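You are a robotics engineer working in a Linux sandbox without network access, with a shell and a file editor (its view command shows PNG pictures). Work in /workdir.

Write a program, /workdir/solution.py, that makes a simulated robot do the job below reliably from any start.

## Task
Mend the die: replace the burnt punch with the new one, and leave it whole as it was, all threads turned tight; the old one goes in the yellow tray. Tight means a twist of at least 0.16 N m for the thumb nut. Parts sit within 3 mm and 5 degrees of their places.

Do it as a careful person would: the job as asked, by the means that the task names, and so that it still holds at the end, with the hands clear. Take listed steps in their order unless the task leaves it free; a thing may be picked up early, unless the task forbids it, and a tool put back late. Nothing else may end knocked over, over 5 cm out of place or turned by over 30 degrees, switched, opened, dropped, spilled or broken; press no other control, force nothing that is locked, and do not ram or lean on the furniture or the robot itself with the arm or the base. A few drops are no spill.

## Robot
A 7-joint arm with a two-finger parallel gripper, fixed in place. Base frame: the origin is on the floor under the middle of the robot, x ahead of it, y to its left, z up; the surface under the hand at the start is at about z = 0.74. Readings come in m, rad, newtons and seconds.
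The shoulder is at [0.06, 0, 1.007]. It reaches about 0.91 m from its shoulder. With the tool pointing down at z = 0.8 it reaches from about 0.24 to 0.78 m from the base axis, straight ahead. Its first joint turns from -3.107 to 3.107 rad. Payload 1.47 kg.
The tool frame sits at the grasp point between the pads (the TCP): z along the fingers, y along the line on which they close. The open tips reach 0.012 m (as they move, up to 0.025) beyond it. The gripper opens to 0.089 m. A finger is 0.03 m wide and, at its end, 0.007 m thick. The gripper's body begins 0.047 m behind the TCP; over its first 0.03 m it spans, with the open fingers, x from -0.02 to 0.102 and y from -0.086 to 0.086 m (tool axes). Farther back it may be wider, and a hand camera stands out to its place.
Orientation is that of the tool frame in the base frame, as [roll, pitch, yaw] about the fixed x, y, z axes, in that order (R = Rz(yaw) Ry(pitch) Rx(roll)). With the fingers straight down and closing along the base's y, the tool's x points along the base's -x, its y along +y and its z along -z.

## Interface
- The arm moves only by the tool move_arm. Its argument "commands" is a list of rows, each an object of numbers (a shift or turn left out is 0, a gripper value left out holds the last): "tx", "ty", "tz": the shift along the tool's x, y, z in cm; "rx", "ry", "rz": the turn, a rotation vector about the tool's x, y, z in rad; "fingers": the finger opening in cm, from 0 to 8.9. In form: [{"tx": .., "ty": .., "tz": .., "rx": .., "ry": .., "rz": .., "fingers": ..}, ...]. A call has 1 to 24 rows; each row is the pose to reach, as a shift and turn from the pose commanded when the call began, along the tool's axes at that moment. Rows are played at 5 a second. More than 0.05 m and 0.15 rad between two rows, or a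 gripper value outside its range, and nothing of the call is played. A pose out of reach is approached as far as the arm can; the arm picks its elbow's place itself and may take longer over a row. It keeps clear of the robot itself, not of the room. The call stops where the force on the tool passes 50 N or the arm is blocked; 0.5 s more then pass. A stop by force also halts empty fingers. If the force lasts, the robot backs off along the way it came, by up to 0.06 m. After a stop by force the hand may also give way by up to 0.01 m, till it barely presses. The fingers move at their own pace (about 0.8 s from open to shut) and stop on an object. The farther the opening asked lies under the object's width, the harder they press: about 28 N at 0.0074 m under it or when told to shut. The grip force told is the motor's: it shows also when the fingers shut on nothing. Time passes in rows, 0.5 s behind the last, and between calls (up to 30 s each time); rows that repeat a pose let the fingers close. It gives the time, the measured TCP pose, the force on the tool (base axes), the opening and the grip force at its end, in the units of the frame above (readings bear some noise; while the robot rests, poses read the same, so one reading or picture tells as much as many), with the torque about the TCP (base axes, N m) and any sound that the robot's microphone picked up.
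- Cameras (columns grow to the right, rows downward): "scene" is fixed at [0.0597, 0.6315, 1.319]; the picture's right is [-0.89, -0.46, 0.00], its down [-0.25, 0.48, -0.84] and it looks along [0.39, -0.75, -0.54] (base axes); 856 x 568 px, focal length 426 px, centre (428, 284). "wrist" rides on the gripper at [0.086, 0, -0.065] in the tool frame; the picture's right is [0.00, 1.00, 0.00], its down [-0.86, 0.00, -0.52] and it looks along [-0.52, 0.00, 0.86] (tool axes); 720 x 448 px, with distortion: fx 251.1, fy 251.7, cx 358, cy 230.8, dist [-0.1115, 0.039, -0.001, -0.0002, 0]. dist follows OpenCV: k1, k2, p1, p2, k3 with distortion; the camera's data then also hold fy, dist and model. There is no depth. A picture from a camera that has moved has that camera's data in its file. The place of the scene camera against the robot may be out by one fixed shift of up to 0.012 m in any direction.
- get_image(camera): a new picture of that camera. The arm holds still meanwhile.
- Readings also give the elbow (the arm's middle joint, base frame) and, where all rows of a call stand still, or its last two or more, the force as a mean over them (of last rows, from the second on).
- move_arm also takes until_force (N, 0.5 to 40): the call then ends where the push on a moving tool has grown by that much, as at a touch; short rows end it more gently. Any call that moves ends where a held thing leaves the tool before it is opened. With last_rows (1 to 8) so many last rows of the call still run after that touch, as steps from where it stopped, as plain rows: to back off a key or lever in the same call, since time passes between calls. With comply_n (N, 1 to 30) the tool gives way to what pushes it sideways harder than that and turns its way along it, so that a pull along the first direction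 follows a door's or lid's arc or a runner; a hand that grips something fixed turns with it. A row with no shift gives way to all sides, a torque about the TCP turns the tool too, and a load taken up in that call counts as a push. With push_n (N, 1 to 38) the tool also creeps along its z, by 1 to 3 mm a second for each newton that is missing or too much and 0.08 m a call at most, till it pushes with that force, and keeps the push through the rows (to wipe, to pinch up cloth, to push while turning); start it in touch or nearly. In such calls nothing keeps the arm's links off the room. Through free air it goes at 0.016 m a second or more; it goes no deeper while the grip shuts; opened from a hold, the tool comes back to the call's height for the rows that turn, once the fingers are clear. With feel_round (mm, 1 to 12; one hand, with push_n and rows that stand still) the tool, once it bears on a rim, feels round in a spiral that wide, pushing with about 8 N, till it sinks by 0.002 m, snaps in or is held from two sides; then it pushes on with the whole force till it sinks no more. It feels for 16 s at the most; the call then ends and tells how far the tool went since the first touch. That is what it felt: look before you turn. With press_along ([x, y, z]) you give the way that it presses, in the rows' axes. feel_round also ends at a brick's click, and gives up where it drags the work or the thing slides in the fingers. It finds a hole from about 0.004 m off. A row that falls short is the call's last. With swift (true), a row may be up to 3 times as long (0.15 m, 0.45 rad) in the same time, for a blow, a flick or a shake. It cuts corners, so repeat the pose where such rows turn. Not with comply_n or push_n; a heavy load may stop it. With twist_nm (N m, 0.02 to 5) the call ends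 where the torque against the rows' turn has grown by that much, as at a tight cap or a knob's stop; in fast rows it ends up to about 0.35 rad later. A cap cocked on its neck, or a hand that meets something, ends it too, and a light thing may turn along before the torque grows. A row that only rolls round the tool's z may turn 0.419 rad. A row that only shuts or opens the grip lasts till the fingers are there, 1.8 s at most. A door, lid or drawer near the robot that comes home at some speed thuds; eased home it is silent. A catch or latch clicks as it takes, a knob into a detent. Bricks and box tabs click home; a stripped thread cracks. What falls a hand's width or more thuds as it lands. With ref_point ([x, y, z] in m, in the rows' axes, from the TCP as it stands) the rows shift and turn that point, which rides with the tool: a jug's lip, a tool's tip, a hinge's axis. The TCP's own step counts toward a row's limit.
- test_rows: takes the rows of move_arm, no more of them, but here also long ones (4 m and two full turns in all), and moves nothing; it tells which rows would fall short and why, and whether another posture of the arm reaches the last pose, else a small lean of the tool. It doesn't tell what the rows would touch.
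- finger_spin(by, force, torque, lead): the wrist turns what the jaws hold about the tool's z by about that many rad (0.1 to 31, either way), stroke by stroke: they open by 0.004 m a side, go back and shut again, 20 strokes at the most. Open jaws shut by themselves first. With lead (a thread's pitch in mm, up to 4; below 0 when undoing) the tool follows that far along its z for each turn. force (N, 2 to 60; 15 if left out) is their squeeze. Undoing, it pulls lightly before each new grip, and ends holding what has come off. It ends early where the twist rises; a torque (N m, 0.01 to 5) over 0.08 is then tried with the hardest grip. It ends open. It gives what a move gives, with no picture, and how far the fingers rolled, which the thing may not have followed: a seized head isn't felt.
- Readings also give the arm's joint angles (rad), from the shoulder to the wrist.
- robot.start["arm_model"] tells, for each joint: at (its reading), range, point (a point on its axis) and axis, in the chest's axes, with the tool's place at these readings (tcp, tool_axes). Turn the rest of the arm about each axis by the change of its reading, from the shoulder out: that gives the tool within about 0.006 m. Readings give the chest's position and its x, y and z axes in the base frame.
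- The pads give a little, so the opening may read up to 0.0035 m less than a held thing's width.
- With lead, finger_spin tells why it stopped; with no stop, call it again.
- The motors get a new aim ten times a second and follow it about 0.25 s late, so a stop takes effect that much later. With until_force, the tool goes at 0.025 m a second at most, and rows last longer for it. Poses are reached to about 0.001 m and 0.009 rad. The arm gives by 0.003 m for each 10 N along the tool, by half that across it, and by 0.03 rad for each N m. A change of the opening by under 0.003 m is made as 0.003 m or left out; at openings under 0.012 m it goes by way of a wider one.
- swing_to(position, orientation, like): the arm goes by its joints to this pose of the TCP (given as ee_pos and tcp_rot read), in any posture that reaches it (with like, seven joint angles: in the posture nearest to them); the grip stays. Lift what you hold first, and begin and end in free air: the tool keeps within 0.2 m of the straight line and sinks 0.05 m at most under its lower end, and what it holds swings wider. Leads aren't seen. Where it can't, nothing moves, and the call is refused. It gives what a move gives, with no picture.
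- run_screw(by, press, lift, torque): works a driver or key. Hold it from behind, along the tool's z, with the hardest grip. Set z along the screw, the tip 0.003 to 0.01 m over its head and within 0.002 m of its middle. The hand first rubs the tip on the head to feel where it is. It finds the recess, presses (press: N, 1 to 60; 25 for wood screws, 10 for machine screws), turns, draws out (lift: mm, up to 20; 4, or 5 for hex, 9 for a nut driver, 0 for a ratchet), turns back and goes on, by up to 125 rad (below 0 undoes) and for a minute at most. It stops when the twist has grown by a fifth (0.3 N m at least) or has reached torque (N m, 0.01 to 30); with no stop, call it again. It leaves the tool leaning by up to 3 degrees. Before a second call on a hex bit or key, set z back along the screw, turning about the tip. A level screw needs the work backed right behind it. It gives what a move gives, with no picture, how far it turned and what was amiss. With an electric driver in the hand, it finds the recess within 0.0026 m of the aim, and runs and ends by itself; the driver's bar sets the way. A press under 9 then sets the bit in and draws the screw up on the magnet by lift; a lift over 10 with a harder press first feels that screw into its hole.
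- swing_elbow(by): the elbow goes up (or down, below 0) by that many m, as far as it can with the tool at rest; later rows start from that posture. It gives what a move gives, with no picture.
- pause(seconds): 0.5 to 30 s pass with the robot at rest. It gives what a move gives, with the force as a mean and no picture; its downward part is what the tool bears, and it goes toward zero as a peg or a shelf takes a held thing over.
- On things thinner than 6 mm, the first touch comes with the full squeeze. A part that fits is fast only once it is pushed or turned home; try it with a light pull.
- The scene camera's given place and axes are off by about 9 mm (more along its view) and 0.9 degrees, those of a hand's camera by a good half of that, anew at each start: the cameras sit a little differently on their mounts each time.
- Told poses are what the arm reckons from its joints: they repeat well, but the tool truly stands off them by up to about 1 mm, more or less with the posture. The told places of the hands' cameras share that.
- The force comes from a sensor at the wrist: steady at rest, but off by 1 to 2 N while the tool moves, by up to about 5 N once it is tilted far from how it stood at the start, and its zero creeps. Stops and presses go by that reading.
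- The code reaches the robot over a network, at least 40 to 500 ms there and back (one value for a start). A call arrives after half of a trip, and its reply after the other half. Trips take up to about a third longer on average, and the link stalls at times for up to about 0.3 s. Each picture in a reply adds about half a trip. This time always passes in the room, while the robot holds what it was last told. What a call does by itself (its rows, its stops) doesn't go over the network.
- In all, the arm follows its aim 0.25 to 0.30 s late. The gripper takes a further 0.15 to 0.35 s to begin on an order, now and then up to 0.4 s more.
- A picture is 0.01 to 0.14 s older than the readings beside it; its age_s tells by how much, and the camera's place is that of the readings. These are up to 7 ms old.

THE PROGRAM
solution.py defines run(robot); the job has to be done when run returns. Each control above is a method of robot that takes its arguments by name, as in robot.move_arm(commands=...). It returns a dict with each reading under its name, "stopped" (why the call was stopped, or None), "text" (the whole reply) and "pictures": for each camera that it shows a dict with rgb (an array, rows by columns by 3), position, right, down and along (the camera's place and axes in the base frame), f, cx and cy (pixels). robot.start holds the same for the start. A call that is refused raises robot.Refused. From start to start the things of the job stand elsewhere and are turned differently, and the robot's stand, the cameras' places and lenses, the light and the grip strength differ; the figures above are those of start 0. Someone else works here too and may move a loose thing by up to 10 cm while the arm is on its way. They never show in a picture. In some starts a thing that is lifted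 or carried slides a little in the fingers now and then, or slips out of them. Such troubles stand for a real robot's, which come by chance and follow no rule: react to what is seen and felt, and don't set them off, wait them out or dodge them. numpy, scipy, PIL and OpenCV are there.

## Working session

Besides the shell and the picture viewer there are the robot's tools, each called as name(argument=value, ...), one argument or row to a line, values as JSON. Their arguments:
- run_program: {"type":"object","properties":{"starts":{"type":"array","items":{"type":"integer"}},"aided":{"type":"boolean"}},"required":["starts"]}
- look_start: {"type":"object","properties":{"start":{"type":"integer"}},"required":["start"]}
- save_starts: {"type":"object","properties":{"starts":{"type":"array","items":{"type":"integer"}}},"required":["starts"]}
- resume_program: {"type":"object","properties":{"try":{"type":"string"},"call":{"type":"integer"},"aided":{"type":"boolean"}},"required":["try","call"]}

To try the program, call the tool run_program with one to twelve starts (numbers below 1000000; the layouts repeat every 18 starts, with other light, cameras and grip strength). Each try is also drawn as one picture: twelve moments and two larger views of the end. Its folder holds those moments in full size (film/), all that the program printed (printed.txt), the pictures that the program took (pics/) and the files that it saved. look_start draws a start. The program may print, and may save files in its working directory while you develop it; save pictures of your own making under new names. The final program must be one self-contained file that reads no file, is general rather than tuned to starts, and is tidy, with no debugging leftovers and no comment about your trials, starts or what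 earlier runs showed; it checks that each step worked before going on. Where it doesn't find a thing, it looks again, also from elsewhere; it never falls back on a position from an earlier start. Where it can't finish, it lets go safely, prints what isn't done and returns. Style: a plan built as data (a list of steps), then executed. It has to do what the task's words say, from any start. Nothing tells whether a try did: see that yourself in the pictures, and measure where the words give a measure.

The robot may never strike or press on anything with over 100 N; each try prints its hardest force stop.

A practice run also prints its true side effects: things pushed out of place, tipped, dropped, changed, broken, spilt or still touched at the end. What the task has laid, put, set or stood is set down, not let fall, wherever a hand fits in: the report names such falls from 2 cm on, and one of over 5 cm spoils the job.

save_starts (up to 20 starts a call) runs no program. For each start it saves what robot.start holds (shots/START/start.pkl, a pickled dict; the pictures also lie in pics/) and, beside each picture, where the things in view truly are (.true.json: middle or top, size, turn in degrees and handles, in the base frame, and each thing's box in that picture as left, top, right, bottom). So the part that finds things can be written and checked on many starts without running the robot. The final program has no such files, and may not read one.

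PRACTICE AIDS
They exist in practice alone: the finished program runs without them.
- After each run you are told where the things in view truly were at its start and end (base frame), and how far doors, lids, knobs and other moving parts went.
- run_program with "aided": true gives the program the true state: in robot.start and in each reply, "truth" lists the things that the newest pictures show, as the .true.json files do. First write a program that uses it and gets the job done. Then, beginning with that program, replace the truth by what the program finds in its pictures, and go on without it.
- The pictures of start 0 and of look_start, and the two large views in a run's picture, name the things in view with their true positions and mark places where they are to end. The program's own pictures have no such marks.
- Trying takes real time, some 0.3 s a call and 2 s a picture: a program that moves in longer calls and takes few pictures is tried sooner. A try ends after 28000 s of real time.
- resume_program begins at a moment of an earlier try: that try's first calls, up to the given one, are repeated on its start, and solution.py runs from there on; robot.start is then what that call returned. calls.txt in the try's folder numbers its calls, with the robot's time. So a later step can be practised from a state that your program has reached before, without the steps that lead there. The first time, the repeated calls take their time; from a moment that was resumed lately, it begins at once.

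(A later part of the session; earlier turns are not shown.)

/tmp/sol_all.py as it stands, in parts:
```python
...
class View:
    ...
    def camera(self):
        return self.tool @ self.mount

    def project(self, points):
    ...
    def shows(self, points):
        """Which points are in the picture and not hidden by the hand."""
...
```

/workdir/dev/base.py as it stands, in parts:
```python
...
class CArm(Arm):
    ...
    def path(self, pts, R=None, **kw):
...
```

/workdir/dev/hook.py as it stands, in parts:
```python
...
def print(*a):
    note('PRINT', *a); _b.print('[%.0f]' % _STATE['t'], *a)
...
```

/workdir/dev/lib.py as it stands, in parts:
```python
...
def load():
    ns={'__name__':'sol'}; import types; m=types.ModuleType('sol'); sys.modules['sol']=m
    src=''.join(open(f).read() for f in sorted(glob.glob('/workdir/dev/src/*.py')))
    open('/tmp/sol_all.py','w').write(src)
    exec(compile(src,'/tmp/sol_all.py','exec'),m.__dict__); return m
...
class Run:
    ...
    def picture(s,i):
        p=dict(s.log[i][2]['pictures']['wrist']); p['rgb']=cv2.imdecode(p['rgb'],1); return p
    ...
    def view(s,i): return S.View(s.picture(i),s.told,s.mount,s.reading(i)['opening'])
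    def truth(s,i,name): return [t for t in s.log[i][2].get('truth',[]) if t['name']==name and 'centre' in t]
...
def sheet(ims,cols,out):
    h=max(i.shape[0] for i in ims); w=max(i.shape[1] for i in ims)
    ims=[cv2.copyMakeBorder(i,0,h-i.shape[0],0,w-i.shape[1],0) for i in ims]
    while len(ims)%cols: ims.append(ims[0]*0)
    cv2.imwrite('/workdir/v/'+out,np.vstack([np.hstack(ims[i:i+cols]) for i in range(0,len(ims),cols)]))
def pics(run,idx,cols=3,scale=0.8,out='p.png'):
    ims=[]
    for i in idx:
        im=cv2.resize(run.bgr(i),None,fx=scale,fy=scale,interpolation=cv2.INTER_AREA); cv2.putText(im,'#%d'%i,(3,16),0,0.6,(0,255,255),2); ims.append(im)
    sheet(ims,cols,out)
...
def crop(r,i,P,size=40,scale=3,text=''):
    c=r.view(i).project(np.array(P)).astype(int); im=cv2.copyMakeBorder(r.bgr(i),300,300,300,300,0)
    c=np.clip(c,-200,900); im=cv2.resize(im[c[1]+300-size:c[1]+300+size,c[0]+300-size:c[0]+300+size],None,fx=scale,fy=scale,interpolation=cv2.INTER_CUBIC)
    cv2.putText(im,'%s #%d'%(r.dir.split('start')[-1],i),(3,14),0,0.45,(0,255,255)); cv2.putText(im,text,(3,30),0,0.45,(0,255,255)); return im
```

```bash
cd /workdir/dev; cat src/5_job.py
```

```text
# ---------------------------------------------------------------- the job

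class Job:
    """What is known of the bench, and the steps of the job."""

    def __init__(self, robot):
        self.robot, self.arm = robot, Arm(robot)
        self.told_mount = inverse(self.arm.pose) @ told_camera(robot.start['pictures']['wrist'])
        self.mount = self.told_mount
        self.bench = BENCH
        self.die = None         # on the bench under the die's middle; x along it, y toward the robot
        self.socket = None      # the burnt punch's place along the die
        self.fitted = {RIGHT_NUT, LEFT_NUT, PLATE, BAR, OLD_PUNCH}
        self.last = {}          # where each loose part was last seen, put or lost
        self.berth = {}         # a place on the bench for each part
        self.in_hand = None     # the held part's pose in the tool's frame
        self.as_taken = None    # that pose when it was gripped, and what the camera made of it

    def in_die(self, along, height):
        return self.die @ moved(x=along, z=height)

    def home(self, part):
        return self.in_die(self.socket if part.shank else part.along, part.seat)

    def over_die(self, pose):
        x, y, _ = carry(inverse(self.die), place_of(pose))
        return abs(x) < 0.11 and abs(y) < 0.035

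    # ------------------------------------------------------------ moving about

    def travel(self, goal, fingers=None):
        """Up to where everything clears the die, across, and down to the goal."""
        arm = self.arm
        clear = self.bench + DIE_TOP + 0.018 + (arm.held.grip if arm.held else FINGER_TIP)
        if abs(arm.joints[2]) > (1.5 if arm.held else 0.7):
            arm.go(at_height(arm.aim, max(arm.aim[2, 3], clear + 0.07)))
            arm.unwind()
        elif arm.aim[2, 3] < clear - 0.003:
            arm.go(at_height(arm.aim, clear))
        arm.go(at_height(goal, max(clear, goal[2, 3])), fingers)
        if goal[2, 3] < clear:
            arm.go(goal)

    def look(self, picture=None):
        picture = picture or self.robot.get_image(camera='wrist')['pictures']['wrist']
        return View(picture, self.told_mount, self.mount, self.arm.opening)

    def look_down(self, place, height=0.21, yaw=None):
        """A view with the camera over a place, the TCP at a height over the bench."""
        yaw = bearing(place) if yaw is None else yaw
        self.travel(pointing_down((place[0], place[1], self.bench + height), yaw) @ moved(x=-CAMERA_OUT),
                    fingers=None if self.arm.held else 0.07)
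        return self.look()

    def touch(self, along, height):
        """The true height of a face of the die, felt with the fingertips."""
        tool = pointing_down(place_of(self.in_die(along, height + FINGER_TIP + 0.015)), heading(self.die))
        self.travel(min(spun(tool, 2), key=lambda tool: abs(roll_of(tool))), fingers=0.018)
        if not self.arm.creep(tool[2, 3] - 0.035, force=4):
            raise Trouble('the top of the die was not felt')
        return self.arm.pose[2, 3] - finger_tip(self.arm.opening)

    # ------------------------------------------------------------ finding the die

    def nuts_seen(self, view, middle, reach):
        """The two thumb nuts on a blue plate near a place, or None."""
        for plate, _ in spot(view, PLATE, self.bench + PLATE.seat, middle, reach, 0.4):
            nuts = [spot(view, NUT, self.bench + NUT.seat, carry(plate, (along, 0, 0)), 0.03, 0.5)
                    for along in (-POST, POST)]
            if all(nuts) and abs(distance(nuts[0][0][0], nuts[1][0][0]) - 2 * POST) < 0.015:
                return [place_of(found[0][0]) for found in nuts]
        return None

    def set_die(self, nuts):
        middle, way = (nuts[0] + nuts[1]) / 2, nuts[1] - nuts[0]
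        yaw = np.arctan2(way[1], way[0])
        if np.sin(yaw - bearing(middle)) < 0:
            yaw += np.pi
        self.die = upright((middle[0], middle[1], self.bench), yaw)

    def find_die(self):
        """Looks over whatever resembles the blue plate, then over the whole bench."""
        view = self.look(self.robot.start['pictures']['wrist'])
        hints = spot(view, PLATE, self.bench + PLATE.seat, SHOULDER + (0.45, 0, 0), 0.6, 0.15)
        places = [place_of(pose) for pose, _ in hints if 0.4 < radius(place_of(pose)) < 0.8][:2]
        places += [SHOULDER + 0.6 * np.array([np.cos(way), np.sin(way), 0]) for way in (0, -0.6, 0.6, -1.2, 1.2)]
        for place in places:
            nuts = self.nuts_seen(self.look_down(place, 0.32), place, 0.3)
            if nuts:
                return self.set_die(nuts)
        raise Trouble('the die was not found')

    def feel_height(self):
        top = PLATE.seat + PLATE.height
        self.bench = self.touch(0, top) - top
        self.die = at_height(self.die, self.bench)

    def calibrate(self):
        """Sights the nuts from several sides and solves for the camera's mount and their places."""
        nuts, sightings = (RIGHT_NUT, LEFT_NUT), []
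        for along, height, turn in ((POST, 0.20, 0), (0.03, 0.27, 0), (0, 0.21, 1), (POST, 0.21, 1),
                                    (-POST, 0.21, 1), (-0.03, 0.27, 2), (-POST, 0.20, 2)):
            view = self.look_down(place_of(self.in_die(along, 0)), height, heading(self.die) - turn * np.pi / 2)
            for nut in nuts:
                for guess, _ in spot(view, nut, self.bench + nut.seat, place_of(self.home(nut)), 0.03, 0.5)[:1]:
                    pose, met = fit(view, nut, guess, 'x y z')
                    if met > 0.55:
                        top = carry(pose, (0, 0, nut.height))
                        sightings.append((view, nut, view.project(top), np.linalg.norm(top - place_of(view.camera))))
        if min(sum(seen is nut for _, seen, _, _ in sightings) for nut in nuts) < 3:
            raise Trouble('the thumb nuts were not seen well enough')

        def unpack(values):
            tops = {nut: carry(self.home(nut), (*shift, nut.height)) for nut, shift in zip(nuts, (values[6:8], values[8:]))}
            return self.told_mount @ moved(*values[:3]) @ turned(*values[3:6]), tops

        def misses(values):
            mount, tops = unpack(values)
            result = [values[:3] / 0.03, values[3:6] / 0.05]
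            for view, nut, pixel, depth in sightings:
                view.mount = mount
                result.append((view.project(tops[nut]) - pixel) * depth / view.focal / 0.001)
            return np.concatenate(result)

        solved = least_squares(misses, np.zeros(10), loss='soft_l1', f_scale=0.5, x_scale=0.01)
        self.mount, tops = unpack(solved.x)
        self.set_die(list(tops.values()))
        if (np.median(np.abs(solved.fun[6:])) > 0.7
                or abs(np.linalg.norm(tops[LEFT_NUT] - tops[RIGHT_NUT]) - 2 * POST) > 0.003):
            raise Trouble('the camera could not be calibrated')

    def find_burnt_punch(self):
        """The darker of the two punch heads."""
        view = self.look_down(place_of(self.die))
        shade = {along: np.median(view.map(view.brightness, grid(place_of(self.in_die(along, 0)), 0.005, 0.001),
                                           self.bench + BAR.seat)) for along in (-SOCKET, SOCKET)}
        if min(shade.values()) > 0.75 * max(shade.values()):
            raise Trouble('the burnt punch could not be told from the sound one')
        self.socket = min(shade, key=shade.get)

    # ------------------------------------------------------------ finding loose parts

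    def postures(self, part):
        """The ways in which a part may lie: shape, height of its foot, and what is unknown of its pose."""
        level, tilted = ('x y', 'x y z') if part.round else ('x y yaw', 'x y z roll pitch yaw')
        postures = [(part, 0.0, level)]
        if part in self.last and part is not TRAY:
            stack = max([PUNCH_PLATE_TOP] + [layer.seat + layer.height for layer in self.fitted & {BAR, PLATE}])
            postures += [(part, foot, tilted) for foot in (part.seat, stack if part.round else STUD_TOP)]
            if part.round:
                postures += [(on_its_side(part)[0], foot, level) for foot in (0.0, stack)]
            else:
                postures += [(part, (part.seat + STUD_TOP) / 2, tilted), (part, 0.01, tilted)]
        return postures

    def sight(self, view, part, postures, middle, reach, least):
        """What the view shows of a part near a place, the surest sighting first."""
        others = [self.home(nut) for nut in self.fitted & {RIGHT_NUT, LEFT_NUT}]
        others += [pose for other, pose in self.last.items() if other is not part and other.colour == part.colour]
        sightings = []
        for rank, (shape, foot, free) in enumerate(postures):
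            for pose, score in spot(view, shape, self.bench + foot, middle, reach, 0.4 if shape.sharp else least):
                if (self.over_die(pose) != (foot > 0.03) or radius(place_of(pose)) > 0.9
                        or any(distance(pose, other) < 0.015 for other in others)):
                    continue
                if shape.sharp:
                    pose, met = fit(view, shape, pose, free, 0.008 if 'pitch' in free else 0.004)
                    if met < least:
                        continue
                    score = 1 + met + 0.2 * (rank == 0)
                sightings.append(Sighting(shape, pose, view, score))
        return sorted(sightings, key=lambda sighting: -sighting.score)

    @staticmethod
    def has_hole(seen):
        """Tells a nut, or a picture of one, from the head of a punch."""
        face = seen.view.map(seen.view.colour['gold'] * seen.view.brightness,
                             grid(place_of(seen.pose), 0.004, 0.001), seen.pose[2, 3] + seen.shape.height)
        return face.min() <= 0.5 * np.median(face)

    def lookouts(self, last):
        """Views (place, height, yaw) to search with: where a thing should be, then all round the die."""
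        along = heading(self.die)
        views = [] if last is None else [(place_of(last), 0.21, None), (place_of(last), 0.33, None)]
        return views + [(carry(self.die, (x, y, 0)), 0.31, yaw) for x, y, yaw in (
            (-0.08, 0.03, along), (0.08, 0.03, along + np.pi), (0, 0.14, None), (-0.12, -0.08, None), (0.12, -0.08, None))]

    def find(self, part):
        """Searches for a loose part and measures it from straight over it."""
        last, postures, tried = self.last.get(part), self.postures(part), []
        for place, height, yaw in self.lookouts(last):
            view = self.look_down(place, height, yaw)
            hints = self.sight(view, part, postures, place, 0.15 if height < 0.3 else 0.35, 0.5)
            if last is not None:
                hints.sort(key=lambda hint: distance(hint.pose, last) - 0.1 * hint.score)
            for hint in hints[:4]:
                if any(distance(hint.pose, other) < 0.015 for other in tried):
                    continue
                close = view
                if height > 0.3 or self.over_die(hint.pose) or np.linalg.norm((place_of(hint.pose) - place)[:2]) > 0.03:
                    close = self.look_down(place_of(hint.pose), 0.21 + 0.5 * (hint.pose[2, 3] - self.bench))
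                for seen in self.sight(close, part, postures, place_of(hint.pose), 0.04, 0.65):
                    if not (seen.shape is NEW_PUNCH and self.has_hole(seen)):
                        self.last[part] = seen.pose
                        return seen
                tried.append(hint.pose)
        raise Trouble(f'the {part.name} was not found')

    def free_place(self, part):
        """A bare place in front of the die. Room is left for the plates that have yet to come off."""
        view = self.look_down(carry(self.die, (0.05, 0.12, 0)), 0.30)
        floor = Floor(view, carry(self.die, (0.05, 0.2, 0)), 0.36, self.bench)
        places = carry(self.die, [(x, y, 0) for x in np.arange(-0.24, 0.32, 0.01) for y in np.arange(0.135, 0.34, 0.005)])
        for other in [plate for plate in (PLATE, BAR) if plate in self.fitted and part is not PLATE
                      and plate is not part] + [part]:
            spine = np.outer(np.linspace(-0.5, 0.5, 9) * (other.length - other.width), self.die[:3, 0])
            room = floor.room()(places[:, None] + spine).min(1) - other.width / 2
            room[(radius(places) < 0.29) | (radius(places) > 0.66)] = 0
            astray = np.linalg.norm(places - carry(self.die, (*BERTHS[other], 0)), axis=1)
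            best = np.argmax(np.minimum(room, 0.045) - 0.08 * astray)
            pose = upright(places[best], heading(self.die))
            floor.claim(pose, other.length, other.width)
        if room[best] < 0.02:
            raise Trouble(f'there is no room for the {part.name}')
        self.berth[part] = pose

    # ------------------------------------------------------------ choosing holds

    def crowding(self, tool, opening):
        """By how much the hand comes too close to the die as it now stands."""
        points, gaps = hand_points(opening)
        local = np.abs(carry(inverse(self.die) @ tool, points))
        boxes = [(0, 0.125, 0.04, 0.03), (0, 0.108, 0.024, PUNCH_PLATE_TOP),
                 (SOCKET, 0.009, 0.009, BAR.seat), (POST, 0.012, 0.012, DIE_TOP if PLATE in self.fitted else STUD_TOP)]
        boxes += [(0, layer.length / 2, layer.width / 2, layer.seat + layer.height) for layer in self.fitted & {BAR, PLATE}]
        worst = 0.0
        for x, *half in boxes:
            outside = np.abs(local - (x, 0, 0)) - half
            gap = np.linalg.norm(np.maximum(outside, 0), axis=1) + np.minimum(outside.max(1), 0)
            worst = max(worst, np.max(gaps - gap))
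        return worst

    def strain(self, tool, opening):
        """How poor a tool pose is. Over 1 it is out of reach or too close to the die."""
        lean = yaw_and_lean(tool)[1]
        way = bearing(place_of(tool))
        return (300 * max(0, span(moved(z=0.045) @ tool) - SPAN) + 200 * self.crowding(tool, opening)
                + 0.05 * abs(roll_of(tool)) + 10 * max(0, abs(roll_of(tool)) - MAX_ROLL)
                + 0.3 * abs(lean @ (np.cos(way), np.sin(way), 0)))

    def best_hold(self, seen, pitches, goals=()):
        """The handiest hold on a sighted part that also suits one of the goals, or None."""
        shape, opening = seen.shape, seen.shape.width + 0.018
        points, room = hand_points(opening)[0], None
        if seen.view is not None:
            floor = Floor(seen.view, place_of(seen.pose), 0.16, self.bench)
            floor.claim(seen.pose, 1.3 * shape.length, 1.3 * shape.width, bare=True)
            room = floor.room()
        options = []
        for pitch in pitches:
            arrival = min([self.strain(goal @ grasp(shape, 0, pitch), opening) for goal in goals], default=0)
            for pose in spun(seen.pose, 24 if shape.round and room else 2):
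                tool = pose @ grasp(shape, 0, pitch)
                strain = self.strain(tool, opening)
                if max(strain, arrival) < 1:
< truncated lines 266-292 >
...self.arm.fingers(part.width + 0.018)
            raise Trouble(f'the fingers did not close on the {part.name}')
        self.arm.held = part

    def release(self, gap=0.014):
        part, self.arm.held = self.arm.held, None
        self.arm.fingers(part.width + gap)

    def sight_hold(self):
        """The held part's pose in the tool's frame as the camera makes it out, or None."""
        part = self.arm.held
        view = self.look()
        pose, met = max((fit(view, part, view.tool @ moved(z=sag) @ self.in_hand, 'x y z pitch')
                         for sag in (0, 0.004, 0.008)), key=lambda result: result[1])
        return inverse(view.tool) @ pose if met > 0.55 else None

    def note_hold(self, shape, in_hand):
        self.in_hand = in_hand
        self.as_taken = in_hand, self.sight_hold() if shape.sharp and in_hand[2, 2] < -np.cos(0.5) else None

    def has_slid(self):
        """Compares the held part with how it looked when it was gripped, and corrects `in_hand`."""
        in_hand, first = self.as_taken
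        now = None if first is None else self.sight_hold()
        if now is None:
            return False
        top = (0, 0, self.arm.held.height)
        fresh = in_hand @ inverse(first) @ now
        shift, turn = carry(fresh, top) - carry(self.in_hand, top), rotvec(inverse(self.in_hand) @ fresh)
        sight = carry(self.in_hand, top) - place_of(self.mount)
        aside = np.linalg.norm(np.cross(shift, sight / np.linalg.norm(sight)))
        if aside < 0.001 and np.linalg.norm(shift) < 0.004 and np.linalg.norm(turn) < 0.04:
            return False
        self.in_hand = fresh
        return True

    def take(self, part, seen, tool):
        """Grips a sighted part and draws it straight up."""
        arm, shape, pose = self.arm, seen.shape, seen.pose
        self.travel(moved(z=0.04) @ tool, fingers=shape.width + 0.018)
        if seen.view is not None and not spot(self.look(), shape, pose[2, 3], place_of(pose), 0.005, 0.3):
            raise Trouble(f'the {part.name} is not where it was')
        self.lower_to(tool)
        self.grip(part)
        in_hand = inverse(arm.aim) @ pose
        self.note_hold(shape, in_hand @ turned(z=heading(inverse(in_hand))) if shape.round else in_hand)
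        self.fitted.discard(part)
        if arm.creep(tool[2, 3] + (0.042 if self.over_die(pose) else 0.015), force=20, step=0.005):
            arm.creep(tool[2, 3], force=20)
            self.release()
            self.last[part] = pose
            raise Trouble(f'the {part.name} is stuck')

    def drag(self, seen):
        """Draws a part that lies too close to the die away from it, under the fingertips."""
        x, y, _ = carry(inverse(self.die), place_of(seen.pose))
        away = self.die[:3, :3] @ (x - np.clip(x, -POST, POST), y, 0)
        top = carry(seen.pose, (0, 0, seen.shape.height * (2 if seen.shape.length == HEAD else 1)))
        tool = min((pointing_down(top, yaw, pitch) @ moved(z=-FINGER_TIP)
                    for yaw in np.arange(24) * np.pi / 12 for pitch in (0, -0.15, -0.3)),
                   key=lambda tool: self.strain(tool, 0.0) + np.linalg.norm(yaw_and_lean(tool)[1]))
        if self.over_die(seen.pose) or self.strain(tool, 0.0) > 2:
            raise Trouble(f'the {seen.shape.name} lies where the hand cannot get at it')
        self.travel(moved(z=0.02) @ tool, fingers=0.0)
        self.arm.creep(tool[2, 3] - 0.01, force=10)
        self.arm.go(moved(*(0.05 * away / np.linalg.norm(away))) @ self.arm.aim, step=0.008)

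    def fetch(self, part, goals, pitches=(0.0,)):
        """Picks a part up from wherever it is, in a hold that suits one of the goals. A part that
        lies badly is first brought to a free place and stood up."""
        for _ in range(ATTEMPTS):
            seen = Sighting(part, self.home(part)) if part in self.fitted else self.find(part)
            tool = self.best_hold(seen, pitches, goals) if seen.shape is part else None
            if tool is not None:
                if seen.pose[2, 3] < self.bench + 0.002 and part not in self.berth:
                    self.berth[part] = seen.pose
                return self.take(part, seen, tool)
            tool = self.best_hold(seen, np.linspace(-0.3, RIGHTING_PITCH, 9) if part.round else pitches)
            if tool is None:
                self.drag(seen)
            else:
                self.free_place(part)
                self.take(part, seen, tool)
                self.lay_aside(seen.shape)
        raise Trouble(f'no hold was found on the {part.name}')

    def bring(self, goals, above):
        """Takes the held part to a height over the handiest goal. Gives the tool's pose at that goal."""
        arm = self.arm
        goal = min(goals, key=lambda goal: self.strain(goal @ inverse(self.in_hand), arm.held.width + 0.014)
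                   + 0.1 * abs(roll_of(goal @ inverse(self.in_hand)) - roll_of(arm.aim)) + 10 * distance(goal, goals[0]))
        self.travel(moved(z=above + 0.012) @ goal @ inverse(self.in_hand))
        if self.has_slid():
            arm.go(moved(z=above + 0.012) @ goal @ inverse(self.in_hand))
        return goal @ inverse(self.in_hand)

    def set_down(self, tool):
        """Lowers the held part till the ground bears it, and lets go."""
        arm = self.arm
        if not (arm.creep(tool[2, 3] + 0.008, force=4, step=0.004) or arm.creep(tool[2, 3] - 0.015, force=4)):
            raise Trouble(f'the {arm.held.name} found no ground')
        self.last[arm.held] = upright(place_of(at_height(tool @ self.in_hand, self.bench)))
        self.release()
        arm.go(moved(z=0.035) @ arm.aim, step=0.02)

    def berth_poses(self, part):
        return spun(self.berth[part], 12 if part.round else 2)

    def lay_aside(self, shape=None):
        """Sets the held part down at its berth. A fallen one is stood up if the hold allows it, and
        else laid so that the next hold will."""
        part = self.arm.held
        goals = self.berth_poses(part)
        if shape is not None and shape is not part:
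            own = self.righted(shape, self.in_hand)
            if own is None:
                goals.sort(key=lambda goal: self.strain(goal @ grasp(shape, np.pi, RIGHTING_PITCH), 0.04)
                           + self.strain(goal @ inverse(self.in_hand), 0.04))
                goals = goals[:1]
            else:
                self.in_hand = own
        self.set_down(self.bring(goals, 0.015))

    def recover(self):
        """After a step that failed: notes where a part was lost, or lays aside the one still held."""
        part = self.arm.held
        if self.arm.has_lost_hold():
            self.last[part], self.arm.held = self.arm.pose, None
        elif part in self.fitted:
            self.release()
        elif part is not None:
            if part not in self.berth:
                self.free_place(part)
            self.lay_aside()

    # ------------------------------------------------------------ the plates and the punches

    def take_off(self, part):
        if part not in self.berth:
            self.free_place(part)
        if part.along and part in self.fitted:
            self.unscrew(part)
        else:
            self.fetch(part, self.berth_poses(part))
        self.lay_aside()

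    def put_in(self, part):
        """Lowers a plate over the posts, or the new punch into its socket."""
        arm, goals = self.arm, spun(self.home(part), 2)
        self.fetch(part, goals, np.arange(-0.2, 0.41, 0.05) if part.round else (0.0,))
        above = (PUNCH_PLATE_TOP if part.round else STUD_TOP) - part.seat
        tool = self.bring(goals, above)
        for _ in range(2):
            arm.creep(tool[2, 3] - 0.004, force=8)
            if arm.pose[2, 3] < tool[2, 3] + 0.003:
                break
            arm.creep(tool[2, 3] + above + 0.012, force=20, step=0.005)
            tool = self.bring([tool @ self.in_hand], above)
        else:
            raise Trouble(f'the {part.name} did not go home')
        self.release()
        self.fitted.add(part)
        self.last.pop(part)
        arm.go(moved(z=0.035) @ arm.aim, step=0.02)

    def in_tray(self, tray):
        """Whether something dark of a punch's size shows in the tray."""
        cells = grid(place_of(tray.pose), 0.08, 0.001)
        local = np.abs(carry(inverse(tray.pose), np.dstack([cells, np.zeros(cells.shape[:2])])))
        inner = (local[..., 0] < TRAY.length / 2 - 0.004) & (local[..., 1] < TRAY.width / 2 - 0.004)
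        return np.sum(tray.view.map(tray.view.colour['black'], cells, self.bench + TRAY.height) * inner) > 200

    def discard_old_punch(self):
        tray = self.find(TRAY)
        if OLD_PUNCH not in self.fitted and self.in_tray(tray):
            return
        goals = [upright(carry(tray.pose, (x, y, TRAY_FLOOR)), bearing(place_of(tray.pose)) + turn)
                 for x, y in ((0, 0), (-0.025, 0), (0.025, 0), (0, -0.012), (0, 0.012)) for turn in np.arange(-4, 5) * 0.3]
        self.fetch(OLD_PUNCH, goals, np.arange(0, 0.61, 0.05))
        tool = self.bring(goals, TRAY.height)
        if not spot(self.look(), TRAY, self.bench, place_of(tray.pose), 0.012, 0.4):
            raise Trouble('the tray is not where it was')
        self.set_down(tool)
        if not self.in_tray(self.find(TRAY)):
            raise Trouble('the burnt punch is not in the tray')

    # ------------------------------------------------------------ the nuts

    def nut_hold(self, nut):
        """The nut's home, turned to face outward, and the pitch with which the arm reaches over it."""
        place = place_of(self.home(nut))
        home = upright(place, bearing(place))
        for pitch in np.arange(0, 0.2, 0.005):
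            if span(moved(z=0.016) @ home @ grasp(nut, 0, pitch)) <= SPAN:
                return home, pitch
        raise Trouble(f'the {nut.name} is out of reach')

    def nut_is_fast(self):
        """A light pull on the gripped nut."""
        return self.arm.creep(self.arm.aim[2, 3] + 0.005, force=4, step=0.001)

    def unscrew(self, nut):
        """Turns a nut off its stud, stroke by stroke, and ends holding it."""
        arm = self.arm
        home, pitch = self.nut_hold(nut)
        seat = home @ grasp(nut, 0, pitch)
        self.travel(moved(z=0.03) @ seat @ turned(z=MAX_ROLL), fingers=nut.width + 0.014)
        self.lower_to(seat @ turned(z=MAX_ROLL))
        for stroke in range(1, 15):
            place = place_of(seat) + (0, 0, min(stroke * 2 * MAX_ROLL * THREAD_LEAD, STUD_TOP - nut.seat + 0.001))
            self.grip(nut)
            arm.roll(-2 * MAX_ROLL, place)
            self.fitted.discard(nut)
            if not self.nut_is_fast():
                return self.note_hold(nut, inverse(grasp(nut, 0)))
            self.fitted.add(nut)
            self.release(0.008)
            arm.roll(2 * MAX_ROLL, place)
        raise Trouble(f'the {nut.name} does not come off')

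    def start_nut(self, nut):
        """Sets a nut on its stud and turns it till the thread takes."""
        arm = self.arm
        home, pitch = self.nut_hold(nut)
        goal = moved(z=STUD_TOP - nut.seat) @ home
        self.fetch(nut, (), (pitch,))
        tool, square = self.bring([goal], 0.0), goal @ grasp(nut, 0, pitch)
        if distance(tool, square) > 0.0015 or np.linalg.norm(rotvec(inverse(square) @ tool)) > 0.05:
            raise Trouble(f'the {nut.name} has slid too far in the fingers to be turned')
        if not arm.creep(tool[2, 3] - 0.004, force=4, step=0.001):
            raise Trouble('the stud was not felt')
        arm.roll(MAX_ROLL, place_of(at_height(tool, arm.pose[2, 3] - 0.001)), twist_nm=0.1)
        if not self.nut_is_fast():
            raise Trouble(f'the thread of the {nut.name} did not take')
        self.release(0.008)
        self.fitted.add(nut)
        self.last.pop(nut)

    def tighten(self, nut):
        """Runs a started nut down, then turns it in small steps till the twist is reached."""
        arm = self.arm
        home, pitch = self.nut_hold(nut)
        seat = home @ grasp(nut, 0, pitch)
        rise = STUD_TOP - nut.seat - 0.001
        self.travel(moved(z=rise + 0.03) @ seat @ turned(z=-MAX_ROLL), fingers=nut.width + 0.014)
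        self.lower_to(moved(z=rise) @ seat @ turned(z=-MAX_ROLL))
        for _ in range(14):
            turn, rate = (2 * MAX_ROLL, 0.41) if rise > 0.0015 else (3.4, 0.15)
            rise = max(0.0, rise - turn * THREAD_LEAD)
            self.grip(nut)
            seated = arm.roll(turn, place_of(seat) + (0, 0, rise), rate, twist_nm=0.1)
            self.release(0.008)
            if seated:
                break
            arm.roll(-turn, place_of(seat) + (0, 0, rise))
        arm.go(seat @ turned(z=-0.9))
        zero = arm.twist
        self.grip(nut)
        for _ in range(15):
            arm.roll(0.12, place_of(seat), rate=0.04)
            if arm.twist - zero > TIGHT:
                break
        else:
            raise Trouble(f'the {nut.name} does not get tight')
        self.release()
        if abs(self.touch(nut.along, DIE_TOP) - self.bench - DIE_TOP) > 0.003:
            raise Trouble(f'the {nut.name} is not down on the plate')

    def withdraw(self):
        self.travel(at_height(self.arm.aim, self.bench + 0.32))


PLAN = [
    ('find the die', Job.find_die),
    ('feel its height', Job.feel_height),
    ('calibrate the camera', Job.calibrate),
    ('find the new punch', Job.find, NEW_PUNCH),
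    ('find the tray', Job.find, TRAY),
    ('take off the right thumb nut', Job.take_off, RIGHT_NUT),
    ('take off the left thumb nut', Job.take_off, LEFT_NUT),
    ('take off the top plate', Job.take_off, PLATE),
    ('take off the backing bar', Job.take_off, BAR),
    ('find the burnt punch', Job.find_burnt_punch),
    ('put the burnt punch in the tray', Job.discard_old_punch),
    ('put the new punch in', Job.put_in, NEW_PUNCH),
    ('put the backing bar back', Job.put_in, BAR),
    ('put the top plate back', Job.put_in, PLATE),
    ('start the left thumb nut', Job.start_nut, LEFT_NUT),
    ('turn the left thumb nut tight', Job.tighten, LEFT_NUT),
    ('start the right thumb nut', Job.start_nut, RIGHT_NUT),
    ('turn the right thumb nut tight', Job.tighten, RIGHT_NUT),
    ('see that the burnt punch is still in the tray', Job.discard_old_punch),
]


def attempt(job, name, action, *arguments):
    """Does one step, again from its beginning whenever it fails. Tells whether it was done."""
    for _ in range(ATTEMPTS):
        try:
            job.recover()
            action(job, *arguments)
            return True
        except (Trouble, job.robot.Refused) as trouble:
            print(f'{name}: {trouble}')
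    return False


def run(robot):
    job = Job(robot)
    for number, step in enumerate(PLAN):
        if not attempt(job, *step):
            print('Not done: ' + '; '.join(name for name, *_ in PLAN[number:]) + '.')
            break
    else:
        print('The die is mended.')
    attempt(job, 'withdraw', Job.withdraw)
```

```bash
cd /workdir/dev; cat hook.py lib.py build.sh ed.py; ls /workdir /workdir/dev
```

```text
# ======== development hook (not part of the final program)
import pickle as _pickle, time as _time, builtins as _b
_LOG = []
_NOTES = open('notes.txt', 'w')
np.set_printoptions(linewidth=250, suppress=True)
_STATE = {'t': 0.0, 'job': None}
def note(*a):
    _b.print('[%4.0f #%d]' % (_STATE['t'], len(_LOG)), *a, file=_NOTES, flush=True)
def print(*a):
    note('PRINT', *a); _b.print('[%.0f]' % _STATE['t'], *a)
def _short(a):
    if isinstance(a, Part): return a.name + ('(side)' if a.length == HEAD else '')
    if isinstance(a, Sighting): return '<%s %s %.2f>' % (_short(a.shape), _short(a.pose), a.score)
    if isinstance(a, np.ndarray) and a.shape == (4, 4):
        return '%s/%s' % (np.round(a[:3, 3], 4), np.round(np.degrees(Rotation.from_matrix(a[:3, :3]).as_euler('xyz')), 1))
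    if isinstance(a, (float, np.floating)): return '%.4f' % a
    if isinstance(a, list): return '[' + ', '.join(_short(x) for x in a[:4]) + ']'
    if isinstance(a, (bool, np.bool_, str, type(None))): return str(a)
    return '.'
def _trace(cls, name, extra=None, args=1):
    f = cls.__dict__[name]
    def g(self, *a, **k):
        r = f(self, *a, **k)
        note('  ', name, *[_short(x) for x in a if not isinstance(x, View)][:args], '->', _short(r), extra(self) if extra else '')
        return r
    setattr(cls, name, g)
def _truth_in_hand(job):
    part = job.arm.held; out = ''
    for t in _LOG[-1][2].get('truth', []):
        if 'centre' in t and part.name.split()[-1] in t['name']:
            c = carry(inverse(job.arm.pose), t['centre']) - carry(job.in_hand, (0, 0, part.height / 2))
            if np.linalg.norm(c) < 0.03: out += ' TRUE off %s tilt %s' % (np.round(c * 1000, 1), t.get('tilt'))
    return out
_trace(Job, 'sight'); _trace(Job, 'find'); _trace(Job, 'best_hold'); _trace(Job, 'drag'); _trace(Job, 'touch'); _trace(Job, 'in_tray', args=0)
_trace(Job, 'free_place', lambda j: {p.name: np.round(carry(inverse(j.die), place_of(b))[:2], 3).tolist() for p, b in j.berth.items()})
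_trace(Job, 'sight_hold', _truth_in_hand); _trace(Job, 'has_slid', lambda j: _short(j.in_hand)); _trace(Job, 'bring', args=0)
_trace(Job, 'release', lambda j: 'z %.4f' % j.arm.pose[2, 3], 0); _trace(Job, 'nut_is_fast', args=0)
_trace(Arm, 'unwind', lambda a: np.round(a.joints, 2))
_roll = Arm.roll
def _r(self, angle, place, rate=0.41, **o):
    r = _roll(self, angle, place, rate, **o)
    if r or rate < 0.1: note('     roll %.2f' % angle, r, 'twist %.2f' % self.twist, 'j7', self.joints[6])
    return r
Arm.roll = _r
_attempt = attempt
def attempt(job, name, *a):
    _STATE['job'] = job; _STATE['step'] = name; note('==', name); r = _attempt(job, name, *a)
    if name.startswith('calib') and r:
        m = inverse(job.told_mount) @ job.mount
        note('calib', np.round(np.r_[place_of(m), rotvec(m)] * 1000, 2), np.round([carry(job.home(n), (0, 0, HEAD)) for n in (RIGHT_NUT, LEFT_NUT)], 4).tolist(), 'gap')
    return r
class _Spy:
    def __init__(self, robot):
        self._r = robot; self.start = robot.start; self.Refused = robot.Refused
        self._keep('start', {}, robot.start)
    def _keep(self, name, kw, r):
        k = {a: b for a, b in r.items() if a != 'pictures'}
        k['pictures'] = {c: {a: (b if a != 'rgb' else cv2.imencode('.png', b)[1]) for a, b in p.items()} for c, p in (r.get('pictures') or {}).items() if c == 'wrist'}
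        _LOG.append((name, kw, k))
        _STATE['t'] = r.get('time', _STATE['t'])
        if r.get('stopped') and not any(w in str(r['stopped']) for w in ('grew', 'grown', 'as was asked')): note('STOP', r['stopped'], r['ee_pos'])
        if 'heard' in r.get('text', ''): note('HEARD', [l for l in r['text'].split('\n') if 'heard' in l])
    def __getattr__(self, name):
        f = getattr(self._r, name)
        def call(**kw):
            if name == 'move_arm' and 'DROP' in globals(): return DROP(self, f, kw)
            r = f(**kw); self._keep(name, kw, r); return r
        return call
_run = run
def run(robot):
    t = _time.time()
    try:
        _run(_Spy(robot))
    finally:
        _pickle.dump(_LOG, open('log.pkl', 'wb'))
        note('real time %.0f' % (_time.time() - t))
import glob,os,sys,json,pickle,numpy as np,cv2
np.set_printoptions(precision=4,suppress=True,linewidth=200)
def load():
    ns={'__name__':'sol'}; import types; m=types.ModuleType('sol'); sys.modules['sol']=m
    src=''.join(open(f).read() for f in sorted(glob.glob('/workdir/dev/src/*.py')))
    open('/tmp/sol_all.py','w').write(src)
    exec(compile(src,'/tmp/sol_all.py','exec'),m.__dict__); return m
S=load()
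def tool_of(r):
    T=S.moved(*r['ee_pos']); T[:3,:3]=S.Rotation.from_euler('xyz',r['tcp_rot']).as_matrix(); return T
def start(s): return pickle.load(open(f'/workdir/shots/{s}/start.pkl','rb'))
def told_mount(st): return S.inverse(tool_of(st))@S.told_camera(st['pictures']['wrist'])
def things(s):
    th={}
    for cam in ('scene','wrist'):
        for t in json.load(open(f'/workdir/shots/{s}/pics/000_{cam}.true.json'))['things']:
            if 'centre' in t: th.setdefault(t['name'],t)
    return th
import re
class Run:
    def __init__(s,name):
        s.dir=glob.glob(f'/workdir/runs/{name}*')[0] if not os.path.isdir(f'/workdir/runs/{name}') else f'/workdir/runs/{name}'
        s.log=pickle.load(open(s.dir+'/log.pkl','rb')); s.txt=open(s.dir+('/notes.txt' if os.path.exists(s.dir+'/notes.txt') else '/printed.txt')).read()
        st=s.log[0][2]; s.told=S.inverse(tool_of(st))@S.told_camera(st['pictures']['wrist']) if st['pictures'] else None
        m=re.search(r'calib \[([^\]]*)\]',s.txt); s.mount=s.told
        if m:
            x=np.array(m.group(1).split(),float)/1000; s.mount=s.told@S.moved(*x[:3])@S.turned(*x[3:6])
            s.nuts=np.array(eval(re.search(r'(\[\[.*\]\]) gap',s.txt).group(1))); s.bench=s.nuts[0,2]-0.16
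        s.pics=[i for i,l in enumerate(s.log) if l[2]['pictures']]
    def reading(s,i):
        while 'opening' not in s.log[i][2]: i-=1
        return s.log[i][2]
    def picture(s,i):
        p=dict(s.log[i][2]['pictures']['wrist']); p['rgb']=cv2.imdecode(p['rgb'],1); return p
    def bgr(s,i): return s.picture(i)['rgb'][:,:,::-1].copy()
    def view(s,i): return S.View(s.picture(i),s.told,s.mount,s.reading(i)['opening'])
    def truth(s,i,name): return [t for t in s.log[i][2].get('truth',[]) if t['name']==name and 'centre' in t]
def overlay(run,i,part,pose,size=50,scale=5):
    v=run.view(i); im=run.bgr(i); c=v.project(S.carry(pose,(0,0,part.height))).astype(int)
    x0,y0=c[0]-size,c[1]-size; im=cv2.copyMakeBorder(im,200,200,200,200,0)[y0+200:y0+200+2*size,x0+200:x0+200+2*size]
    im=cv2.resize(im,None,fx=scale,fy=scale,interpolation=cv2.INTER_CUBIC)
    pts,_=S.outline(part,S.carry(S.inverse(pose),S.place_of(v.camera)))[:2]
    for p in v.project(S.carry(pose,pts)): cv2.circle(im,tuple(np.rint((p-[x0,y0]+.5)*scale-.5).astype(int)),1,(0,0,255),-1)
    cv2.putText(im,'%s #%d'%(run.dir.split('/')[-1],i),(3,14),0,0.45,(0,255,255)); return im
def sheet(ims,cols,out):
    h=max(i.shape[0] for i in ims); w=max(i.shape[1] for i in ims)
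    ims=[cv2.copyMakeBorder(i,0,h-i.shape[0],0,w-i.shape[1],0) for i in ims]
    while len(ims)%cols: ims.append(ims[0]*0)
    cv2.imwrite('/workdir/v/'+out,np.vstack([np.hstack(ims[i:i+cols]) for i in range(0,len(ims),cols)]))
def pics(run,idx,cols=3,scale=0.8,out='p.png'):
    ims=[]
    for i in idx:
        im=cv2.resize(run.bgr(i),None,fx=scale,fy=scale,interpolation=cv2.INTER_AREA); cv2.putText(im,'#%d'%i,(3,16),0,0.6,(0,255,255),2); ims.append(im)
    sheet(ims,cols,out)
def calls(r,a,b,text=False):
    for i in range(a,min(b,len(r.log))):
        n,kw,k=r.log[i]
        if n=='get_image': print(i,'pic'); continue
        rows=kw.get('commands',[]); last=rows[-1] if rows else {}
        print(i,n,len(rows),'last',np.round([last.get(x,0) for x in('tx','ty','tz','rx','ry','rz')],2),{a:b for a,b in kw.items() if a!='commands'},'t',k['time'],k['ee_pos'],k['tcp_rot'],'F',k['ft_force'],'op',k['opening'],k['joint angles'],(k['stopped'] or '')[:60])
        if text: print('      ',' | '.join(l for l in k['text'].split('\n') if not l.startswith(('chest','elbow','time','ee_pos','tcp_rot','ft_f','wrist_t','opening','finger_f','joint a'))))
def job_for(r,i=None):
    j=S.Job.__new__(S.Job); j.bench=getattr(r,'bench',0.74); j.fitted=set(); j.last={}; j.socket=-S.SOCKET
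    if hasattr(r,'nuts'): j.set_die(list(r.nuts))
    return j
def crop(r,i,P,size=40,scale=3,text=''):
    c=r.view(i).project(np.array(P)).astype(int); im=cv2.copyMakeBorder(r.bgr(i),300,300,300,300,0)
    c=np.clip(c,-200,900); im=cv2.resize(im[c[1]+300-size:c[1]+300+size,c[0]+300-size:c[0]+300+size],None,fx=scale,fy=scale,interpolation=cv2.INTER_CUBIC)
    cv2.putText(im,'%s #%d'%(r.dir.split('start')[-1],i),(3,14),0,0.45,(0,255,255)); cv2.putText(im,text,(3,30),0,0.45,(0,255,255)); return im
#!/bin/bash
cd /workdir; cat dev/src/*.py > solution.py; [ -n "$1" ] && echo "$1" >> solution.py; cat dev/hook.py >> solution.py; python -m py_compile solution.py && wc -l solution.py
import glob
def sub(old,new,count=1):
    hits=[p for p in glob.glob('/workdir/dev/src/*.py') if old in open(p).read()]
    assert len(hits)==1,(len(hits),old)
    s=open(hits[0]).read(); assert s.count(old)==count,(s.count(old),old); open(hits[0],'w').write(s.replace(old,new))
/workdir:
__pycache__
dev
pics
runs
shots
solution.py
start0
v

/workdir/dev:
base.py
build.sh
col.py
ed.py
hook.py
lay.py
lib.py
mont.py
old
src
t1.py
t2.py
t3.py
t4.py
t5.py
t6.py
t7.py
```

```bash
cd /workdir/dev; sed -n 262,298p src/5_job.py; ls /workdir/runs /workdir/shots; nproc; cat t7.py
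```

```text
            for pose in spun(seen.pose, 24 if shape.round and room else 2):
                tool = pose @ grasp(shape, 0, pitch)
                strain = self.strain(tool, opening)
                if max(strain, arrival) < 1:
                    cost = strain + arrival + abs(pitch) - 2 * (self.righted(shape, inverse(tool) @ seen.pose) is not None)
                    low = carry(tool, points)[carry(tool, points)[:, 2] < self.bench + 0.08]
                    if room and len(low):
                        cost += 100 * np.mean(np.maximum(0, 0.015 - room(low)))
                    options.append((cost, tool))
        return min(options, key=lambda option: option[0])[1] if options else None

    @staticmethod
    def righted(shape, in_hand):
        """For a fallen part so held, its own frame in the tool's if it can be stood up; else None."""
        if shape.length != HEAD:
            return None
        part = replace(shape, length=shape.width, height=HEAD + shape.shank)
        own = in_hand @ on_its_side(part)[1]
        return own if own[2, 2] < -np.cos(0.75) else None

    # ------------------------------------------------------------ handling

    def lower_to(self, tool):
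        self.arm.go(at_height(tool, self.arm.aim[2, 3]))
        if self.arm.creep(tool[2, 3], force=5, step=0.004) and self.arm.pose[2, 3] > tool[2, 3] + 0.003:
            raise Trouble('the fingers met something on their way down')

    def grip(self, part):
        self.arm.fingers(0)
        if abs(self.arm.opening - part.width) > 0.003:
            self.arm.fingers(part.width + 0.018)
            raise Trouble(f'the fingers did not close on the {part.name}')
        self.arm.held = part

    def release(self, gap=0.014):
        part, self.arm.held = self.arm.held, None
        self.arm.fingers(part.width + gap)
/workdir/runs:
002_start12
003_start12
004_start12
005_start12
006_start12
007_start12
008_start12
009_start12
010_start12
011_start12
012_start12
013_start12
014_start13
015_start0
015_start15
015_start5
016_start0
016_start1
016_start12
016_start15
016_start17
016_start2
016_start5
016_start6
017_start1
017_start15
017_start2
017_start21
017_start22
017_start25
017_start26
017_start27
017_start28
017_start29
017_start31
017_start5

/workdir/shots:
0
1
10
11
12
13
14
15
16
17
2
3
4
5
6
7
8
9
2
from lib import *
r=Run('017_start25'); i=int(re.search(r'#(\d+)\] PRINT.*arm was stopped',r.txt).group(1)); calls(r,i-2,i+2,True)
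```

```bash
cd /workdir/dev; cat > t8.py <<'E'
from lib import *
ims=[]
for n in ('017_start25','017_start26','017_start28','017_start31'):
    r=Run(n); k=0
    for i in r.pics[1:]:
        for name in (['new punch'] if n!='017_start31' else ['thumb nut']):
            for t in r.truth(i,name)[:1]:
                P=np.array(t['centre'])+[0,0,0.029 if name=='new punch' else 0.009]
                if r.view(i).shows(P[None])[0] and k<12 and (n=='017_start31' or i>r.pics[8]):
                    ims.append(crop(r,i,P,30,2.5)); k+=1
sheet(ims,10,'p.png'); print(len(ims))
E
python t8.py; python t7.py | cut -c1-420
```

```text
38
236 move_arm 10 last [11.65  2.56  0.7  -0.07 -0.14 -0.87] {} t 513.0 [0.6723, 0.2585, 0.9433] [3.14, 0.148, 1.309] F [-0.3, -0.3, 0.1] op 0.0 [0.361, 0.925, 0.206, 0.726, -0.274, 1.604, -0.81] 
       joints allow a turn about the tool's z of: [4.014, -2.269]
237 move_arm 5 last [ 1.48 -0.02  9.91  0.   -0.   -0.  ] {} t 514.8 [0.6736, 0.2597, 0.8618] [3.127, 0.146, 1.303] F [-8.9, -2.4, 25.3] op 0.0 [0.335, 0.911, 0.204, 0.99, -0.286, 1.351, -0.761] 
       joints allow a turn about the tool's z of: [4.189, -2.443]
238 move_arm 4 last [-1.2   0.02 -8.08 -0.   -0.    0.  ] {} t 516.6 [0.6723, 0.2588, 0.9248] [3.14, 0.148, 1.309] F [-0.2, -0.1, -0.1] op 0.0 [0.353, 0.908, 0.206, 0.812, -0.271, 1.538, -0.798] 
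       joints allow a turn about the tool's z of: [4.014, -2.269]
239 move_arm 3 last [-0.28  0.01 -1.85 -0.   -0.    0.  ] {} t 518.0 [0.6725, 0.2581, 0.9438] [3.14, 0.148, 1.309] F [-0.3, -0.1, 0.1] op 0.0 [0.363, 0.925, 0.201, 0.724, -0.271, 1.604, -0.81] 
       joints allow a turn about the tool's z of: [4.014, -2.269]
```

View /workdir/v/p.png

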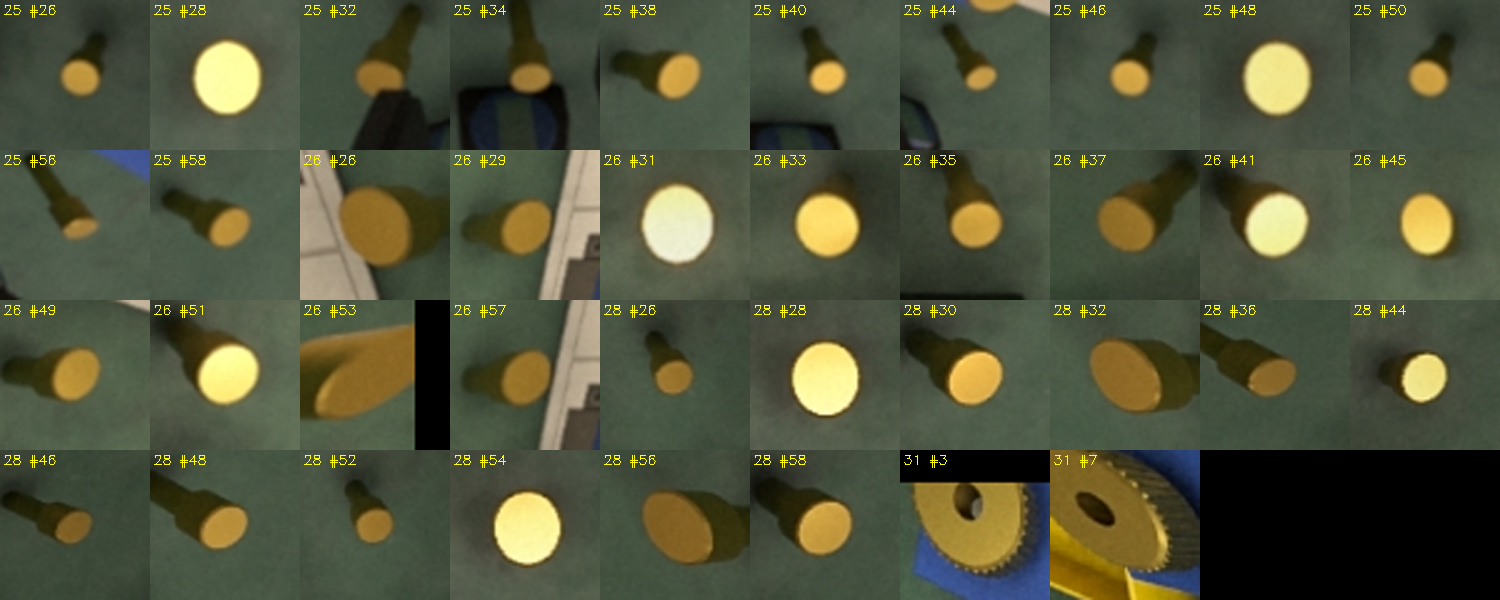

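```bash
cd /workdir/dev; cat > t9.py <<'E'
from lib import *
import matplotlib; matplotlib.use('Agg')
E
python t9.py 2>&1 | tail -1; cat > t9.py <<'E'
from lib import *
rows=[]
for d in sorted(glob.glob('/workdir/runs/01[67]_*')):
    r=Run(os.path.basename(d))
    for i in r.pics:
        v=None
        for t in r.log[i][2].get('truth',[]):
            if 'centre' not in t or t['name'] not in ('thumb nut','new punch','burnt punch','silver punch','black backing bar','blue top plate'): continue
            if (t.get('tilt') or 0)>10: continue
            if v is None: v=r.view(i); rgb=r.picture(i)['rgb']
            h={'thumb nut':.009,'black backing bar':.005,'blue top plate':.007}.get(t['name'],.029)
            P=np.array(t['centre'])+[0,0,h]
            pts=P+ (np.array([[np.cos(a),np.sin(a),0] for a in np.arange(8)*np.pi/4])*(0.010 if t['name']=='thumb nut' else 0.005))
            if not v.shows(pts).all() or np.linalg.norm(P-v.camera[:3,3])>0.45: continue
            px=np.rint(v.project(pts)).astype(int)
            rows.append((os.path.basename(d),i,t['name'],P[2],np.median(rgb[px[:,1],px[:,0]],0)))
pickle.dump(rows,open('/tmp/cols.pkl','wb'))
E
time python t9.py; python - <<'E'
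import pickle,numpy as np
rows=pickle.load(open('/tmp/cols.pkl','rb'))
for n in ('thumb nut','new punch'):
    c=np.array([r[4] for r in rows if r[2]==n]); r,g,b=c.T+3
    bad=c[((r-b)/r<0.48)]
    print(n,len(c),len(bad)); print(np.unique(bad[bad[:,0]>100].astype(int)//4*4,axis=0).tolist())
E
```

```text
ModuleNotFoundError: No module named 'matplotlib'
thumb nut 1163 72
[[228, 228, 156], [232, 224, 128], [232, 224, 136], [232, 224, 140], [232, 228, 152], [236, 228, 140], [236, 228, 144], [236, 232, 132], [236, 232, 140], [236, 232, 148], [236, 236, 160], [236, 236, 164], [240, 224, 124], [240, 232, 132], [240, 232, 140], [240, 232, 144], [240, 232, 148], [240, 240, 164], [240, 248, 188], [244, 224, 132], [244, 228, 124], [244, 236, 136], [244, 240, 144], [244, 244, 164], [244, 244, 168], [244, 244, 192], [244, 248, 204], [248, 232, 128], [248, 232, 140], [248, 236, 144], [248, 240, 136], [248, 240, 140], [248, 240, 148], [248, 240, 152], [248, 248, 160], [248, 252, 168], [248, 252, 176], [252, 236, 132], [252, 236, 136], [252, 236, 144], [252, 240, 132], [252, 240, 140], [252, 244, 136], [252, 248, 132], [252, 248, 140], [252, 248, 144], [252, 248, 152], [252, 248, 156], [252, 252, 148], [252, 252, 156], [252, 252, 160], [252, 252, 164], [252, 252, 168], [252, 252, 176], [252, 252, 180], [252, 252, 184], [252, 252, 196], [252, 252, 208]]
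new punch 526 63
[[132, 120, 100], [220, 228, 168], [228, 228, 136], [228, 232, 156], [232, 220, 124], [232, 224, 128], [236, 220, 128], [236, 224, 124], [236, 224, 128], [236, 236, 200], [240, 224, 128], [240, 228, 136], [240, 232, 128], [240, 236, 128], [240, 240, 164], [240, 240, 204], [244, 228, 128], [244, 228, 132], [244, 244, 204], [244, 244, 208], [248, 236, 136], [248, 236, 144], [248, 240, 148], [248, 252, 208], [252, 240, 140], [252, 244, 132], [252, 244, 136], [252, 244, 140], [252, 244, 152], [252, 248, 136], [252, 248, 140], [252, 252, 132], [252, 252, 144], [252, 252, 152], [252, 252, 156], [252, 252, 160], [252, 252, 164], [252, 252, 172], [252, 252, 204], [252, 252, 216]]
real	1m0.857s
user	0m58.545s
sys	0m2.408s
```

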